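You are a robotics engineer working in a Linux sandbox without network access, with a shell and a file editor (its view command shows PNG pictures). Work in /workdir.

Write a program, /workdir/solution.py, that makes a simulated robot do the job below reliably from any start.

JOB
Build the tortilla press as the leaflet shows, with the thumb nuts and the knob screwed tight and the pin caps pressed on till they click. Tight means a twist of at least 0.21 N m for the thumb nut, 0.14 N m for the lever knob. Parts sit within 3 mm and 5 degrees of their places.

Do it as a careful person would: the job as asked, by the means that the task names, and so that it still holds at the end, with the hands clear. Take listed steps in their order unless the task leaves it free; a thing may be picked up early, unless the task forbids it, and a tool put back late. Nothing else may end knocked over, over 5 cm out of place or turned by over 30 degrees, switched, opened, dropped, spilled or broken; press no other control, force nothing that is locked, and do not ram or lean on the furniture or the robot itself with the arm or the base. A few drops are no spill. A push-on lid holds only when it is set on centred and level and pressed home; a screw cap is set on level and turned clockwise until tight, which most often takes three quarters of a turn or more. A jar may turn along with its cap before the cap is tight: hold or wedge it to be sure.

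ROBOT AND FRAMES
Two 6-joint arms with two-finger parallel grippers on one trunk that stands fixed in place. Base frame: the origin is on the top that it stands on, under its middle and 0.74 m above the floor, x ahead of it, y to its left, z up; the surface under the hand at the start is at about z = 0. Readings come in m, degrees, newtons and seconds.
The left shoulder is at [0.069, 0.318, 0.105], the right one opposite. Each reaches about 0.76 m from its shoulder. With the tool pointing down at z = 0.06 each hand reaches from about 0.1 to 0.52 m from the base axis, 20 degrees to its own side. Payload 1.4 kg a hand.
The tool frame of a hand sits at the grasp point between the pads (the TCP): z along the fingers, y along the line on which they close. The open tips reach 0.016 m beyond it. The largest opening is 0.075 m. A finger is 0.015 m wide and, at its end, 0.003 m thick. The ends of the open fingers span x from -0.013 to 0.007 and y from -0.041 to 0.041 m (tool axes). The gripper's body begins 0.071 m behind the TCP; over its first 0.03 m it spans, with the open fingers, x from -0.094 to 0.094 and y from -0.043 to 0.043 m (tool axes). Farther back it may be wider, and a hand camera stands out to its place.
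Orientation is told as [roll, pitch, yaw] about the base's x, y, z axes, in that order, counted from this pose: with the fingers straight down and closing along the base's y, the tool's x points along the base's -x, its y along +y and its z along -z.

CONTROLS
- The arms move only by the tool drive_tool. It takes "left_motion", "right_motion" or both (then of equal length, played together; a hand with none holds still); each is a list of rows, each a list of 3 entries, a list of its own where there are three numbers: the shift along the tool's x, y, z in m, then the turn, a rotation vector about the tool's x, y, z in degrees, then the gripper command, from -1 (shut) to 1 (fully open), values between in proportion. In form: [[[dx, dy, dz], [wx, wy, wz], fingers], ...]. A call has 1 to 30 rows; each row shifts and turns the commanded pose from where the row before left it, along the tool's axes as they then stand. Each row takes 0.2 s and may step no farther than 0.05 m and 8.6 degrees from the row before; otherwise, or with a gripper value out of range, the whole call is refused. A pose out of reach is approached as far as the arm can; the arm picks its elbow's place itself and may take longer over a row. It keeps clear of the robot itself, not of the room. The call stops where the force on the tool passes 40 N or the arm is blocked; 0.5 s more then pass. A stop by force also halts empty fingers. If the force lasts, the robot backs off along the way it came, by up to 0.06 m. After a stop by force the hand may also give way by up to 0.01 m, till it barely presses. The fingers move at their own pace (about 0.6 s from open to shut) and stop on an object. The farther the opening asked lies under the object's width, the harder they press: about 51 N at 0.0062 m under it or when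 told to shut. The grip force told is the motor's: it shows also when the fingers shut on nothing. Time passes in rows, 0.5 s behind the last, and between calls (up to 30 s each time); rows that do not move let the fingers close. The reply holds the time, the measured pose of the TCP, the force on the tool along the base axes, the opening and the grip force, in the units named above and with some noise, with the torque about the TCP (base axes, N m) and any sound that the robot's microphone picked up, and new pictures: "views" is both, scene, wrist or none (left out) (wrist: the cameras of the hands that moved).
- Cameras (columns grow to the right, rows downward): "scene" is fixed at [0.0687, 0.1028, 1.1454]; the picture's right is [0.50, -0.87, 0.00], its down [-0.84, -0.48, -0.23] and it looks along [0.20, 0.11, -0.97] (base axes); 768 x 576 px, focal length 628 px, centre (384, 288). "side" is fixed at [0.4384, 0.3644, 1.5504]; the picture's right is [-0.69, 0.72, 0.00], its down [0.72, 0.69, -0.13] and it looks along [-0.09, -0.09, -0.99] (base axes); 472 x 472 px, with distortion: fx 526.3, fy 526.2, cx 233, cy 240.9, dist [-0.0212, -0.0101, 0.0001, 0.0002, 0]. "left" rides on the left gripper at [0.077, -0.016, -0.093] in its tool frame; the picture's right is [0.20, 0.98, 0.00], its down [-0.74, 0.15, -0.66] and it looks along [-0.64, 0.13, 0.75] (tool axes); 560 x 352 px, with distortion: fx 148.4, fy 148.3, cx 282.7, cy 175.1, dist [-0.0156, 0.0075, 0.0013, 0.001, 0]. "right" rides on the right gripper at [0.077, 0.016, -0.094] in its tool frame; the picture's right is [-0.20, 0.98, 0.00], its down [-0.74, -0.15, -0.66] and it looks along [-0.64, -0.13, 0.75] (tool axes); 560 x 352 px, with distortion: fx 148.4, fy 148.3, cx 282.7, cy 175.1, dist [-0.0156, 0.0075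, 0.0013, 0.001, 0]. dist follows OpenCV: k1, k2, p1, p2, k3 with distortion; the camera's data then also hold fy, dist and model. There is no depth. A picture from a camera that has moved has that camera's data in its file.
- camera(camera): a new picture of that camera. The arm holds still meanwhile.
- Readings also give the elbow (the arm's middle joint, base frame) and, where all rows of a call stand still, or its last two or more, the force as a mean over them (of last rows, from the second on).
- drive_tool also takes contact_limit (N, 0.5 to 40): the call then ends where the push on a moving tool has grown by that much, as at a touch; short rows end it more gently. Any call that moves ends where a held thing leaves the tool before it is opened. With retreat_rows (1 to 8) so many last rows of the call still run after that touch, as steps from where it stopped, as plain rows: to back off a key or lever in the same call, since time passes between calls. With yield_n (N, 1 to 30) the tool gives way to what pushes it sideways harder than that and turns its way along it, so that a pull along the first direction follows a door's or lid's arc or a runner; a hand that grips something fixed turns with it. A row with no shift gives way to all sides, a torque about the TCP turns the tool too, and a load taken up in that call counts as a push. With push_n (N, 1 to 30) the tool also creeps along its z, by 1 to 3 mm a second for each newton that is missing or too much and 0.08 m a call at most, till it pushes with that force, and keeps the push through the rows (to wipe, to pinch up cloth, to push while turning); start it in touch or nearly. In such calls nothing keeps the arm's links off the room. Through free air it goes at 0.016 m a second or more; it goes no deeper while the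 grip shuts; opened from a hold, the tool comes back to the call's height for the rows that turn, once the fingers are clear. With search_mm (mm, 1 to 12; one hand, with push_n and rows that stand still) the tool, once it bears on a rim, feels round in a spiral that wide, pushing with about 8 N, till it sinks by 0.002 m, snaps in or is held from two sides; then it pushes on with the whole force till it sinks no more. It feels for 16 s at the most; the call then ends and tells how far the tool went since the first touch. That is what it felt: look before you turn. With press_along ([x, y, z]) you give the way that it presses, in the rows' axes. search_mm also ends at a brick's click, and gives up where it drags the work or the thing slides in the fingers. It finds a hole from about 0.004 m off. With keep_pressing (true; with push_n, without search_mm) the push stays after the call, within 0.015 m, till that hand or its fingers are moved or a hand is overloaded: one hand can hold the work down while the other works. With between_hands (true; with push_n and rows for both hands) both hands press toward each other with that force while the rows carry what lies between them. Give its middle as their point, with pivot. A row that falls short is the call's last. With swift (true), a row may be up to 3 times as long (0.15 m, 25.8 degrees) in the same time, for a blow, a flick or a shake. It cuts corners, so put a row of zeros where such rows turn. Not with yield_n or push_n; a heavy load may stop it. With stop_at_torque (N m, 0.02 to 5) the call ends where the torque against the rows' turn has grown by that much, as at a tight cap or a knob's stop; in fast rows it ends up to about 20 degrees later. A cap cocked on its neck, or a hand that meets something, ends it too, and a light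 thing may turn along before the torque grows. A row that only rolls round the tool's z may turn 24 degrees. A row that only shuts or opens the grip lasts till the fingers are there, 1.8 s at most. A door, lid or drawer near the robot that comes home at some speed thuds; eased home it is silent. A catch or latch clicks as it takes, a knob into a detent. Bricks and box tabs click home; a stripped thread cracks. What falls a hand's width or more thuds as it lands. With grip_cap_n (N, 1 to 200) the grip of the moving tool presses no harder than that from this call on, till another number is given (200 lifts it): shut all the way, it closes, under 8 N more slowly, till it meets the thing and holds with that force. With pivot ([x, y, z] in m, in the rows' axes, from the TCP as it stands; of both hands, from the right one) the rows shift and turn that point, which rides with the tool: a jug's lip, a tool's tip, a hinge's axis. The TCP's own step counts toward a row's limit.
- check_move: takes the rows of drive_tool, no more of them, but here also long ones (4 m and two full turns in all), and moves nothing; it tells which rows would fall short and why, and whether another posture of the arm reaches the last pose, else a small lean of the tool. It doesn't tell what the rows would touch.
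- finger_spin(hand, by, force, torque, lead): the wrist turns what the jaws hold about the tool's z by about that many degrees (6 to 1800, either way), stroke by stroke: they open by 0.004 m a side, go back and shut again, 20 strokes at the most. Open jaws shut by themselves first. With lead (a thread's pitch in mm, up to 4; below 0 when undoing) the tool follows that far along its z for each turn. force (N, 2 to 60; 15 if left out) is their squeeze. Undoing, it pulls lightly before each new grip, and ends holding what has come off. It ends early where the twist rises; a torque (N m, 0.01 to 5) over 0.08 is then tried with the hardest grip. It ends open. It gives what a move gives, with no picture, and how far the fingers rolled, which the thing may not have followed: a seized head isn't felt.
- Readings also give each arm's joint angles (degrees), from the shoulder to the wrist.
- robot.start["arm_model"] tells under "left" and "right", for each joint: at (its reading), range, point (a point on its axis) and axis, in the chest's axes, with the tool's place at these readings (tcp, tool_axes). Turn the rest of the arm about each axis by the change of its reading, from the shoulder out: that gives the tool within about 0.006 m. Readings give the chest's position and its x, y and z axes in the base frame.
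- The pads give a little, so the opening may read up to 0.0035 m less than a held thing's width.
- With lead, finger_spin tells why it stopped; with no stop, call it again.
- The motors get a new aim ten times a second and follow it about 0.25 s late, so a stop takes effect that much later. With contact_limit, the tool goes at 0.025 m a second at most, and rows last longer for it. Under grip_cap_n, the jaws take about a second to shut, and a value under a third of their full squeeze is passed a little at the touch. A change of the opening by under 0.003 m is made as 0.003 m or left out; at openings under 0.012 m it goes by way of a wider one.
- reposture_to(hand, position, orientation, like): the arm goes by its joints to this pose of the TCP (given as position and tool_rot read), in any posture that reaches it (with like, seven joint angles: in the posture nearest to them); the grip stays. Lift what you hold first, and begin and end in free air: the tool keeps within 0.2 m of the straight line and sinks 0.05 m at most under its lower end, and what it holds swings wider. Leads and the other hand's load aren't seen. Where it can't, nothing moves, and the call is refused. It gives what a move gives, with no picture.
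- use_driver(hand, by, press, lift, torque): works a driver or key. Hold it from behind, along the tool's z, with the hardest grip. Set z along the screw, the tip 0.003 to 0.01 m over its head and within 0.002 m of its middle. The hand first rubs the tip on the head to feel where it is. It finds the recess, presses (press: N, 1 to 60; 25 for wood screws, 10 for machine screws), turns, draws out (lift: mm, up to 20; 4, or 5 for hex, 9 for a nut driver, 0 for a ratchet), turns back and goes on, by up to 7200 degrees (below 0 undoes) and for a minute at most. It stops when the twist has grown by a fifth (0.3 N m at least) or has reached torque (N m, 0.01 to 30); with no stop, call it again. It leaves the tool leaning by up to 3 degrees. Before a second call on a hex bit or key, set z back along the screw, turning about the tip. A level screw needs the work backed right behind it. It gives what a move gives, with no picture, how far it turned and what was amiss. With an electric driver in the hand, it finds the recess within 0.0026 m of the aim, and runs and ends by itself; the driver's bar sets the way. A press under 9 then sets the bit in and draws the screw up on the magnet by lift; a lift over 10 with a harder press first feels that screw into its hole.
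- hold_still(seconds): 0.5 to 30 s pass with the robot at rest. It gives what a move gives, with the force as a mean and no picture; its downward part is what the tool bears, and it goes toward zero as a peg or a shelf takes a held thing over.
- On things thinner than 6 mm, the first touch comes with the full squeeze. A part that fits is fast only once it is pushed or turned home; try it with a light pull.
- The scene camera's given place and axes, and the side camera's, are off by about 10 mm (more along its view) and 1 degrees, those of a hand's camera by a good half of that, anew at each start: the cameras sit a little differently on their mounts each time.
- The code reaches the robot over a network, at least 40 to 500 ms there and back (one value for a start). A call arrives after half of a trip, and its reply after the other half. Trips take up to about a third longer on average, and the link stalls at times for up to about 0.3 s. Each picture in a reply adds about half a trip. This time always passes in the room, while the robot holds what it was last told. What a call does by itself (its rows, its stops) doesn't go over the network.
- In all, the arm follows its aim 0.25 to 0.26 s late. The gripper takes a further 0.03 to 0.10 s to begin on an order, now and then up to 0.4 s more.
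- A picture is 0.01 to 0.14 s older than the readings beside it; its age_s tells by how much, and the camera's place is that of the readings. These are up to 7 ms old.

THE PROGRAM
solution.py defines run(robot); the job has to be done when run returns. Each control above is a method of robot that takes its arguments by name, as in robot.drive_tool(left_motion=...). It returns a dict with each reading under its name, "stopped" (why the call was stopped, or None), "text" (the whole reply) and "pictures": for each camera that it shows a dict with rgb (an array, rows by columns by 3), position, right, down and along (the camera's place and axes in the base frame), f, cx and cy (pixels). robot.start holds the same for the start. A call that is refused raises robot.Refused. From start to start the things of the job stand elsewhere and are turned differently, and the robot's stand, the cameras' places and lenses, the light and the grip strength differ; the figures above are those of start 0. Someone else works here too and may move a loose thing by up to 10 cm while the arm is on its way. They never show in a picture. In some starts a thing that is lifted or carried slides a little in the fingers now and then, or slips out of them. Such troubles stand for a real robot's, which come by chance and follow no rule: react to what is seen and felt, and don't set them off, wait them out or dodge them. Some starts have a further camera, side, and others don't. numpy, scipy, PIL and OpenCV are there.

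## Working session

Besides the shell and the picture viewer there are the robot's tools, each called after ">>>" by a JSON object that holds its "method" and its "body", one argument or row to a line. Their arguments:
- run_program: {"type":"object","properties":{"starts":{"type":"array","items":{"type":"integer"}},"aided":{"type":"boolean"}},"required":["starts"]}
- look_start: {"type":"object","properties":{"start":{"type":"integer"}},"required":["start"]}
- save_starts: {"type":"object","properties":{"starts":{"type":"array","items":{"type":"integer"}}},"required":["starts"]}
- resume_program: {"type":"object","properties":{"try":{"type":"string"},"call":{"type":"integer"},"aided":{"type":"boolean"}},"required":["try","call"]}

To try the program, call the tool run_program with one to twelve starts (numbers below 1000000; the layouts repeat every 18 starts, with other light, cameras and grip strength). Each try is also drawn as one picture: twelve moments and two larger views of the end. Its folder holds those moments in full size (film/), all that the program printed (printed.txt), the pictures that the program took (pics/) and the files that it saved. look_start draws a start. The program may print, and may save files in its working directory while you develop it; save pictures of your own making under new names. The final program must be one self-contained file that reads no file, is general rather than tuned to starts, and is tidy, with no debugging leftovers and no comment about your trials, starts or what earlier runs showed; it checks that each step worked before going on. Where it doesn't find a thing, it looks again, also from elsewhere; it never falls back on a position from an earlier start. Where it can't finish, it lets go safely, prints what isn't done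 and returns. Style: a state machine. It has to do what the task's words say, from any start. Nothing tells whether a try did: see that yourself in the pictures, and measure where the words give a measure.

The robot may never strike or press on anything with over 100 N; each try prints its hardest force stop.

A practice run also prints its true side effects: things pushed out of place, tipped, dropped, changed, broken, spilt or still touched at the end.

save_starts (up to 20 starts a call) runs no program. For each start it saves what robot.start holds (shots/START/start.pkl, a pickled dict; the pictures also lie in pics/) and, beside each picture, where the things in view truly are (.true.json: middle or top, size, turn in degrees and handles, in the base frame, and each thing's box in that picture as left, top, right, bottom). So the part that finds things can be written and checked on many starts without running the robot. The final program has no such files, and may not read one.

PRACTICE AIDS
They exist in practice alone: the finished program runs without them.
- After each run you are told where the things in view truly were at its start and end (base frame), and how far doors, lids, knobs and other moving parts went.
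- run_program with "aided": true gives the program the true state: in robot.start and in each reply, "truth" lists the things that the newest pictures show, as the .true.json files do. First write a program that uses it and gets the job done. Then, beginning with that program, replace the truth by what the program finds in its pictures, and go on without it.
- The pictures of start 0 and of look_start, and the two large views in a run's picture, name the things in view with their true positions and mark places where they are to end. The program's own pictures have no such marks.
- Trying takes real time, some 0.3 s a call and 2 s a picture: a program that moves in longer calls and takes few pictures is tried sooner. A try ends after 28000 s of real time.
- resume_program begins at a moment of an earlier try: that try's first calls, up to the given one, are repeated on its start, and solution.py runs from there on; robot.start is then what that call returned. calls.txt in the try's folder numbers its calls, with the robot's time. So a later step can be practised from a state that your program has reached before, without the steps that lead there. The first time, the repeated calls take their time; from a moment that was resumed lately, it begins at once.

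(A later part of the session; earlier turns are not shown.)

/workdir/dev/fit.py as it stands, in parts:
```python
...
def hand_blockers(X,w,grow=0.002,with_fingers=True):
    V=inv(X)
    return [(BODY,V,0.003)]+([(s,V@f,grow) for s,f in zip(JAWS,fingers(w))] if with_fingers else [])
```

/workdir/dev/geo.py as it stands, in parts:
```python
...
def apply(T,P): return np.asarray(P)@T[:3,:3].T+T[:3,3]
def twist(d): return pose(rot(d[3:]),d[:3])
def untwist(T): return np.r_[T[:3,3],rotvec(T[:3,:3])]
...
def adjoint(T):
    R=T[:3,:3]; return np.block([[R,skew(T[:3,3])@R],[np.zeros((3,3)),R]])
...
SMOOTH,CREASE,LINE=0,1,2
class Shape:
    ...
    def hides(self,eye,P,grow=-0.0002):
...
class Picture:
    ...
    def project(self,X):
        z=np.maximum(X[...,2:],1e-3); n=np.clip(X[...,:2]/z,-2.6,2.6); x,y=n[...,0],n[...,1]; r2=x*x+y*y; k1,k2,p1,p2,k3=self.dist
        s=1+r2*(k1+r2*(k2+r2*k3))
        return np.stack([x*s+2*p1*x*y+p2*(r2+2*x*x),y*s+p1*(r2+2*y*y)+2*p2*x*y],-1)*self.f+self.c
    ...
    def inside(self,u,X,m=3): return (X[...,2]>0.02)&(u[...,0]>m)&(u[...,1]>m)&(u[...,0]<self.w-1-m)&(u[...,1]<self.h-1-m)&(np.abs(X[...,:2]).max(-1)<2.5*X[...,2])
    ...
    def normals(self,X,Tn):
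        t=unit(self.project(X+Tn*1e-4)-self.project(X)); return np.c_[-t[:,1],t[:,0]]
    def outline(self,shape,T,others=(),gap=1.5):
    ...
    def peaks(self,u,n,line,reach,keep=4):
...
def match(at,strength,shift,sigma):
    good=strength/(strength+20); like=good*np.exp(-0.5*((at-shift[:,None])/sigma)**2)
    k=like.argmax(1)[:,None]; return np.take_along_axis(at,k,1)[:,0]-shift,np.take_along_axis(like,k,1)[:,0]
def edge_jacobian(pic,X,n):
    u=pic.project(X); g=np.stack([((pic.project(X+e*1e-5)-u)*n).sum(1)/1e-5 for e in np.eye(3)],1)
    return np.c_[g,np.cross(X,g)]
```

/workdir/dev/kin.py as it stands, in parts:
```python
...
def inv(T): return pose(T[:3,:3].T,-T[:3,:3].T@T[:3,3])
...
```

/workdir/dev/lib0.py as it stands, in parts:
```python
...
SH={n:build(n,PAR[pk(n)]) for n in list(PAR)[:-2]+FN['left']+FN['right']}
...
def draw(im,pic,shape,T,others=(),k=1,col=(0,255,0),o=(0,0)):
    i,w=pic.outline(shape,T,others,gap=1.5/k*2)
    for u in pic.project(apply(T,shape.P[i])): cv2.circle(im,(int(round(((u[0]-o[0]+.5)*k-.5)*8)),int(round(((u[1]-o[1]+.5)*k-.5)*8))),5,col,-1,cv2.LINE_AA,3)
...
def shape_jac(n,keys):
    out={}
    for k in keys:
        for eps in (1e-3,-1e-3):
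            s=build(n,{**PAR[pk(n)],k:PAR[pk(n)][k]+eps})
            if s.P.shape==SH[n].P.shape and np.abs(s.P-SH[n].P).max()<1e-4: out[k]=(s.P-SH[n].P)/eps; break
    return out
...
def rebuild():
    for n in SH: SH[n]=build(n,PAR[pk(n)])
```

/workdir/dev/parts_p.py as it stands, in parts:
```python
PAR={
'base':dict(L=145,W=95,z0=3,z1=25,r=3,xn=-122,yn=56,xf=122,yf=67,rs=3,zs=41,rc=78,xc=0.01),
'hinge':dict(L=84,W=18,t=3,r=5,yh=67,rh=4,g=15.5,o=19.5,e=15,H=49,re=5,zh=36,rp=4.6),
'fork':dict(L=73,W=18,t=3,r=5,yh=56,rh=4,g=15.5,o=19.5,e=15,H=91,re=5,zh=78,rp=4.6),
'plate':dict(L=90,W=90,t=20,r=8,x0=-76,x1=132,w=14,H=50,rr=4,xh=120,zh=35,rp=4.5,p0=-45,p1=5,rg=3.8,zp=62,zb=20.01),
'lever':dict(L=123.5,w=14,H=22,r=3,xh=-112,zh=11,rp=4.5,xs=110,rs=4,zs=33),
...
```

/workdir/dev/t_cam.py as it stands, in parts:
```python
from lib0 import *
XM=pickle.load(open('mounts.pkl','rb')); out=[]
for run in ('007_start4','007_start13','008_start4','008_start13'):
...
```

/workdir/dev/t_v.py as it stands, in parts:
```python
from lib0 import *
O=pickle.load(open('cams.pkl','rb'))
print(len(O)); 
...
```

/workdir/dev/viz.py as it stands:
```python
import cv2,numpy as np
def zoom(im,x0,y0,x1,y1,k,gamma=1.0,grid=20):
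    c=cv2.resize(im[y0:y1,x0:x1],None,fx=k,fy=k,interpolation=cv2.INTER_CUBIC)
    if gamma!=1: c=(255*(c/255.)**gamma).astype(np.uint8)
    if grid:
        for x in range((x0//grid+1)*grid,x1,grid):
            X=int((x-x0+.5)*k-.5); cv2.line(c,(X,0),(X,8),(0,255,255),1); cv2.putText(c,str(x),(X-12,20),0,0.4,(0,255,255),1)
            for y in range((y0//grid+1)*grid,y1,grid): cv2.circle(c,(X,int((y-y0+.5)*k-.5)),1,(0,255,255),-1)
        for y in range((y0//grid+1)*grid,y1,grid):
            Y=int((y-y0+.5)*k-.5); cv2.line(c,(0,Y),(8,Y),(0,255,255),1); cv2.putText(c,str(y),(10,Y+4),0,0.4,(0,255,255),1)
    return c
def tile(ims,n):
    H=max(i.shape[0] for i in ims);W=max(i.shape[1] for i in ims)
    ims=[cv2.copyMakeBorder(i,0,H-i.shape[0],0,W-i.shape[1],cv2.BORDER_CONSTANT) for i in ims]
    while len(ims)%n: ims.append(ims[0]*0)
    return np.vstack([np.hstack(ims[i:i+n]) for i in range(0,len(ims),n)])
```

View /workdir/tmp/a.png

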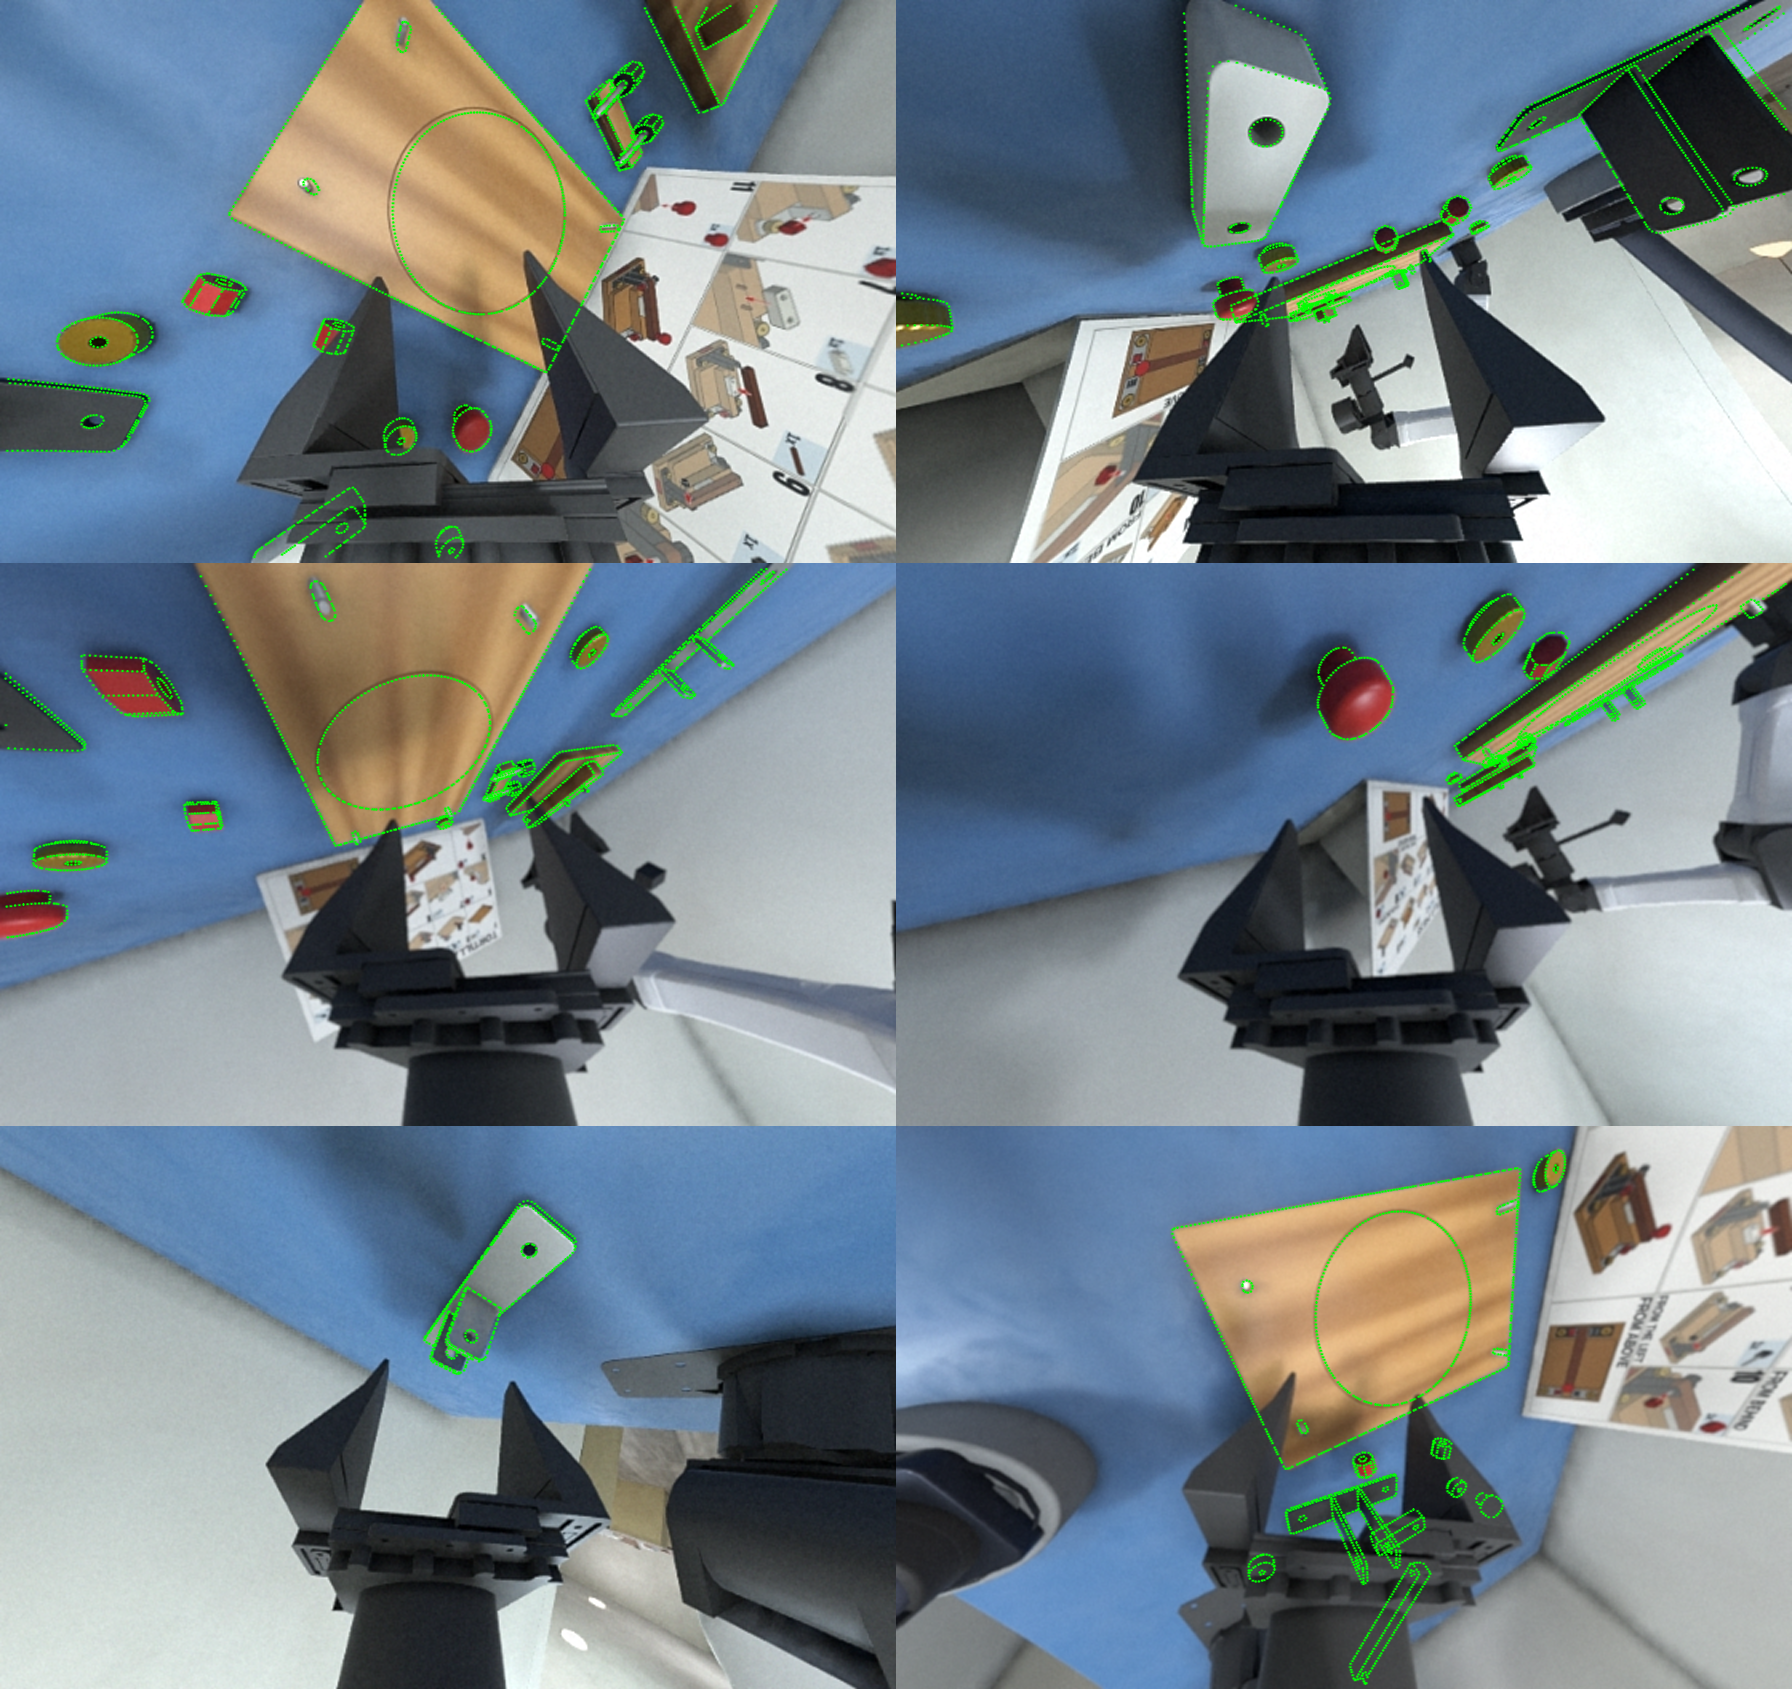

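```bash
cd /workdir/dev; export OMP_NUM_THREADS=1 OPENBLAS_NUM_THREADS=1; cat > t_ba.py <<'E'
from lib0 import *
XM=pickle.load(open('mounts.pkl','rb'))
O=pickle.load(open('cams.pkl','rb'))
NAMES=['base','hinge','fork','plate','lever','pad','nut','knob','cap','pin','rest']
OB={}
for o in O:
    for k,T,i in o['objs']: OB.setdefault(i,[k,T.copy(),T.copy()])
    o['P']=Picture(o['pic'])
ids=list(OB); cams=sorted({(o['s'],o['h']) for o in O}); INT={c:np.zeros(3) for c in cams}
P0={n:dict(PAR[n]) for n in NAMES}
for it,(reach,sig) in enumerate(((5,2),(4,1.5),(3,1),(3,1),(2.5,0.7),(2,0.6),(2,0.5),(2,0.5))):
    SJ={n:shape_jac(n,list(PAR[n])) for n in NAMES}; keys=[(n,k) for n in NAMES for k in SJ[n]]
    n0=len(keys); n1=n0+6*len(ids); n2=n1+3*len(cams); H=np.zeros((n2,n2)); g=np.zeros(n2); back=[]; tot=[]
    for o in O:
        pic=o['P']; bl=hand_blockers(XM[o['s'],o['h']],o['w']); V=inv(o['C']); items=[(SH[k],V@OB[i][1],k,i) for k,_,i in o['objs']]
        ci=cams.index((o['s'],o['h'])); d=o['pic']; pic.f=np.array([d['f'],d['fy']])*(1+INT[cams[ci]][0]); pic.c=np.array([d['cx'],d['cy']])+INT[cams[ci]][1:]
        rows=[];R=[];W=[];Jc=[]
        for b,(s,T,k,i) in enumerate(items):
            j,w=pic.outline(s,T,[(a,U,-0.0002) for m,(a,U,_,_) in enumerate(items) if m!=b]+bl)
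            if len(j)<3: continue
            X=apply(T,s.P[j]); nn=pic.normals(X,s.Tn[j]@T[:3,:3].T); u=pic.project(X); E=edge_jacobian(pic,X,nn)
            pairs=cKDTree(u).query_pairs(3.0,output_type='ndarray'); a,bb=pairs.T; off=np.abs(((u[a]-u[bb])*nn[a]).sum(1))
            close=(off>0.5)&(np.abs((nn[a]*nn[bb]).sum(1))>0.9); crowd=np.ones(len(u)); crowd[pairs[close].ravel()]=0.03
            at,st=pic.peaks(u,nn,s.kind[j]==LINE,reach); r,like=match(at,st,np.zeros(len(u)),sig)
            J=np.zeros((len(j),n2))
            for key,D in SJ[k].items(): J[:,keys.index((k,key))]=((D[j]@T[:3,:3].T)*E[:,:3]).sum(1)
            m=n0+6*ids.index(i); J[:,m:m+6]=E@adjoint(T)
            J[:,n1+3*ci:n1+3*ci+3]=np.c_[((u-pic.c)*nn).sum(1),nn]
            rows.append(J);R.append(r);W.append(w*like*crowd);Jc.append(-E)
        J,R,W,Jc=map(np.concatenate,(rows,R,W,Jc)); tot.append((W@R**2,W.sum()))
        A=np.linalg.inv(Jc.T@(Jc*W[:,None])+np.diag([1e4]*3+[1e2]*3)); use=np.flatnonzero(np.abs(J).sum(0)); J=J[:,use]; B=Jc.T@(J*W[:,None]); gc=Jc.T@(W*R)
        H[np.ix_(use,use)]+=J.T@(J*W[:,None])-B.T@A@B; g[use]+=J.T@(W*R)-B.T@A@gc; back.append((A,B,gc,use)); o['cov']=A; o['n']=W.sum()
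    for m,(n,k) in enumerate(keys): H[m,m]+=1/2**2; g[m]+=(P0[n][k]-PAR[n][k])/2**2
    for m,i in enumerate(ids):
        k,T,T0=OB[i]; sd=np.array([0.0003,0.0003,0.00005,0.0005,0.0005,0.008])
        if k in('pin','cap'): sd=np.array([0.003,0.003,0.001,0.03,0.03,0.5])
        if k in('nut','knob'): sd[5]=1e-4
        if k in('plate','lever'): sd[:2]=0.0006
        sl=slice(n0+6*m,n0+6*m+6); H[sl,sl]+=np.diag(1/sd**2); g[sl]-=untwist(inv(T0)@T)/sd**2
    for m,c in enumerate(cams):
        sd=np.array([0.01,1,1]); sl=slice(n1+3*m,n1+3*m+3); H[sl,sl]+=np.diag(1/sd**2); g[sl]-=INT[c]/sd**2
    x=np.linalg.solve(H,g)*1.3; sd=np.sqrt(np.diag(np.linalg.inv(H)))
    for m,(n,k) in enumerate(keys): PAR[n][k]+=x[m]
    for m,i in enumerate(ids): OB[i][1]=OB[i][1]@twist(x[n0+6*m:n0+6*m+6])
    for m,c in enumerate(cams): INT[c]+=x[n1+3*m:n1+3*m+3]
    for o,(A,B,gc,use) in zip(O,back): o['C']=o['C']@twist(A@(gc-B@x[use]))
    rebuild(); tot=np.sum(tot,0); print(it,np.sqrt(tot[0]/tot[1]),tot[1],flush=True)
for n in NAMES: print(n,' '.join(f'{k}={PAR[n][k]:.2f}({sd[keys.index((n,k))]:.2f})' if (n,k) in keys else f'{k}={PAR[n][k]:.2f}(-)' for k in PAR[n]))
print(INT)
for i in ids: e=untwist(inv(OB[i][2])@OB[i][1]); print(i,(e[:3]*1000).round(1),np.degrees(e[3:]).round(1))
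for o in O: del o['P']; o['objs']=[(k,OB[i][1],i) for k,_,i in o['objs']]
pickle.dump(O,open('cams2.pkl','wb')); json.dump(PAR,open('par_ba.json','w'))
E
time python t_ba.py
```

```text
0 0.7637694824448408 112475.22576855286
1 0.47435707158897555 114611.67693355102
2 0.3592732938217303 111094.48265393343
3 0.3407399465754477 111916.20345286283
4 0.291362181920007 106691.7064298397
5 0.2687935042398071 103997.56128442488
6 0.24526482520214463 100106.82704095884
7 0.24211359331935978 100148.6474703008
base L=144.57(0.05) W=94.71(0.03) z0=-0.72(0.06) z1=24.47(0.05) r=2.63(0.13) xn=-117.59(0.06) yn=57.09(0.04) xf=118.92(0.08) yf=67.51(0.07) rs=2.56(0.02) zs=40.32(0.09) rc=82.33(0.03) xc=0.97(0.04)
hinge L=83.89(0.10) W=17.93(0.03) t=3.38(0.08) r=5.15(0.23) yh=67.98(0.09) rh=3.79(0.04) g=14.84(0.04) o=18.71(0.04) e=13.64(0.04) H=48.41(0.11) re=4.56(0.25) zh=35.66(0.13) rp=4.80(0.07)
fork L=73.02(0.05) W=18.06(0.03) t=3.21(0.05) r=5.24(0.19) yh=57.06(0.09) rh=4.01(0.06) g=14.94(0.02) o=18.67(0.02) e=13.76(0.02) H=90.44(0.07) re=4.66(0.10) zh=77.59(0.09) rp=4.77(0.05)
plate L=89.94(0.07) W=90.02(0.07) t=16.18(0.04) r=11.96(0.20) x0=-74.76(0.09) x1=132.04(0.15) w=14.00(0.03) H=48.83(0.06) rr=4.15(0.25) xh=118.09(0.22) zh=35.31(0.20) rp=4.30(0.14) p0=-34.94(0.11) p1=15.16(0.12) rg=3.75(0.04) zp=60.51(0.14) zb=17.21(0.07)
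lever L=123.16(0.16) w=13.92(0.03) H=21.39(0.05) r=4.58(0.21) xh=-111.44(0.56) zh=7.65(0.37) rp=7.57(0.30) xs=107.75(0.21) rs=1.83(0.07) zs=32.50(0.24)
pad L=40.07(0.04) w=14.06(0.02) H=16.34(0.04) r=5.02(0.10) xh=25.05(0.04) rh=4.65(0.02)
nut R=13.60(0.02) z0=4.42(0.07) H=14.03(0.05) rb=9.29(0.12) rh=3.02(0.04) R2=12.60(2.00) z1=14.00(2.00)
knob rn=10.87(0.07) zn=15.73(0.12) R=17.57(0.04) R0=17.49(0.09) z0=16.76(1.53) z1=27.80(0.21) R2=16.49(0.14) z2=29.85(0.13) R3=9.26(1.12) z3=32.81(0.39) H=33.86(0.53)
cap F=21.87(0.04) L=17.34(0.06) rh=5.23(0.11)
pin F=21.35(0.08) Lh=16.85(0.09) r=2.33(0.03) Lt=46.30(0.63) rt=1.12(0.18) Ls=52.26(0.23)
rest L=45.06(0.06) W=12.07(0.03) H=12.16(0.05) z=7.00(2.00) a=26.89(0.07) b=32.84(0.07)
{(4, 'left'): array([-0.0009, -0.3591, -0.3751]), (4, 'right'): array([-0.    , -0.342 , -0.2922]), (13, 'left'): array([-0.0015, -0.4202, -0.3147]), (13, 'right'): array([-0.0007, -0.2943, -0.2491])}
(4, 'press base', (0.365, 0.055, 0.021)) [-0.3  0.  -0. ] [ 0. -0.  0.]
(4, 'hinge bracket', (0.225, 0.415, 0.025)) [ 0.   0.2 -0. ] [-0.  -0.   0.4]
(4, 'lever bracket', (0.156, -0.19, 0.046)) [-0.5  0.2  0. ] [ 0.  -0.  -0.1]
(4, 'pressing plate', (0.489, 0.477, 0.031)) [ 0.2 -0.1  0.1] [-0.   0.   0.4]
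(4, 'pivot pin', (0.428, 0.251, 0.011)) [ 0.4  1.2 -0.4] [-0.7 -1.1  1.5]
(4, 'wear pad', (0.372, -0.251, 0.009)) [0.2 0.1 0. ] [ 0.   0.  -0.5]
(4, 'press lever', (0.372, -0.432, 0.017)) [-0.  -0.5  0. ] [ 0.  -0.  -0.3]
(4, 'pivot pin', (0.487, 0.238, 0.011)) [-0.1  1.  -0.4] [-1.4 -1.2  0.6]
(4, 'thumb nut', (0.113, 0.098, 0.008)) [-0.4  0.1  0. ] [-0.  0. -0.]
(4, 'thumb nut', (0.399, -0.151, 0.008)) [-0.3  0.1  0. ] [0. 0. 0.]
(4, 'thumb nut', (0.2, -0.133, 0.008)) [0.1 0.2 0. ] [ 0. -0. -0.]
(4, 'thumb nut', (0.516, -0.252, 0.008)) [ 0.2  0.3 -0. ] [0. 0. 0.]
(4, 'pin cap', (0.231, -0.089, 0.011)) [ 0.4 -0.1 -0.6] [-0.1 -0.2 -1.6]
(4, 'pin cap', (0.306, -0.087, 0.011)) [ 0.4  0.1 -0.5] [ 0.5 -0.1 -1.3]
(4, 'lever knob', (0.458, -0.12, 0.017)) [-0.3 -0.1 -0.1] [ 0.  0. -0.]
(4, 'pin rest', (0.455, 0.234, 0.007)) [ 0.1  0.1 -0. ] [ 0.  -0.   0.3]
(13, 'press base', (0.311, 0.042, 0.021)) [-0.2 -0.2  0. ] [-0. -0.  0.]
(13, 'hinge bracket', (0.194, 0.382, 0.025)) [0.1 0.  0. ] [-0.   0.   0.1]
(13, 'lever bracket', (0.233, -0.162, 0.046)) [ 0.1  0.2 -0. ] [ 0.   0.  -0.3]
(13, 'pressing plate', (0.459, 0.417, 0.031)) [0.1 0.5 0. ] [ 0.  -0.   0.5]
(13, 'pivot pin', (0.376, 0.227, 0.011)) [-0.2  0.1 -0.3] [-2.1 -1.3  0.5]
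(13, 'wear pad', (0.299, -0.251, 0.009)) [-0.   0.2  0. ] [-0.   0.   0.2]
(13, 'press lever', (0.261, -0.462, 0.017)) [ 0.1 -0.4  0. ] [ 0.  -0.  -0.2]
(13, 'pivot pin', (0.433, 0.244, 0.011)) [ 0.5  0.7 -0.2] [-2.  -2.8  0.1]
(13, 'thumb nut', (0.205, 0.195, 0.008)) [ 0.3 -0.  -0. ] [0. 0. 0.]
(13, 'thumb nut', (0.509, 0.155, 0.008)) [ 0.3 -0.  -0. ] [-0. -0. -0.]
(13, 'thumb nut', (0.118, -0.195, 0.008)) [-0.4  0.1  0. ] [ 0.  0. -0.]
(13, 'thumb nut', (0.407, -0.22, 0.008)) [ 0.3  0.1 -0. ] [ 0.  0. -0.]
(13, 'pin cap', (0.261, -0.109, 0.011)) [-0.   0.2 -0.5] [ 0.5 -0.  -1.6]
(13, 'pin cap', (0.374, -0.132, 0.011)) [ 0.4  0.8 -0.4] [ 0.9 -0.7 -0.1]
(13, 'lever knob', (0.474, -0.286, 0.017)) [-0.1  0.1 -0. ] [-0. -0.  0.]
(13, 'pin rest', (0.408, 0.225, 0.007)) [ 0.1 -0.1 -0. ] [ 0.  -0.   0.1]
(4, 'hinge bracket', (0.193, 0.461, 0.025)) [ 0.1 -0.2 -0. ] [-0.  -0.   0.1]
real	1m9.301s
user	1m8.430s
sys	0m0.848s
```

```bash
cd /workdir/dev; export OMP_NUM_THREADS=1 OPENBLAS_NUM_THREADS=1; cp par.json par0.json; cp par_ba.json par.json; sed -i 's/^CSHIFT=.*/CSHIFT=np.array([-0.35,-0.31])/' geo.py; cat > t_v.py <<'E'
from lib0 import *
O=pickle.load(open('cams2.pkl','rb'))
XM=pickle.load(open('mounts.pkl','rb'))
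def best(name,pt,n,half,k,mode=1):
    c=[]
    for o in O:
        pic=Picture(o['pic']) if 'P' not in o else o['P']; o['P']=pic
        for kk,T,i in o['objs']:
            if kk!=name: continue
            X=apply(inv(o['C'])@T,[np.array(pt)/1000]); u=pic.project(X)
            if not pic.inside(u,X,15)[0]: continue
            if any(s.hides(inv(U)[:3,3],apply(inv(U),X),g)[0] for s,U,g in hand_blockers(XM[o['s'],o['h']],o['w'])): continue
            c.append((X[0,2]+0.3*np.linalg.norm(X[0,:2]),o,T,u[0]))
    c.sort(key=lambda a:a[0]); ims=[]
    for z,o,T,u in c[:n]:
        pic=o['P']; x0=int(np.clip(u[0]-half,0,560-2*half)); y0=int(np.clip(u[1]-half,0,352-2*half))
        im=zoom(pic.rgb,x0,y0,x0+2*half,y0+2*half,k,0.7,0); a=im.copy(); draw(im,pic,SH[name],inv(o['C'])@T,k=k,o=(x0,y0)); ims+=[a,im]
    return ims
if __name__=='__main__':
    ims=best('pin',(0,-20,0),4,50,4)+best('lever',(-110,0,11),2,50,4)+best('lever',(110,0,22),2,50,4)
    cv2.imwrite('../tmp/a.png',tile(ims,4)[...,::-1])
E
python t_v.py
```

```text
(no output)
```

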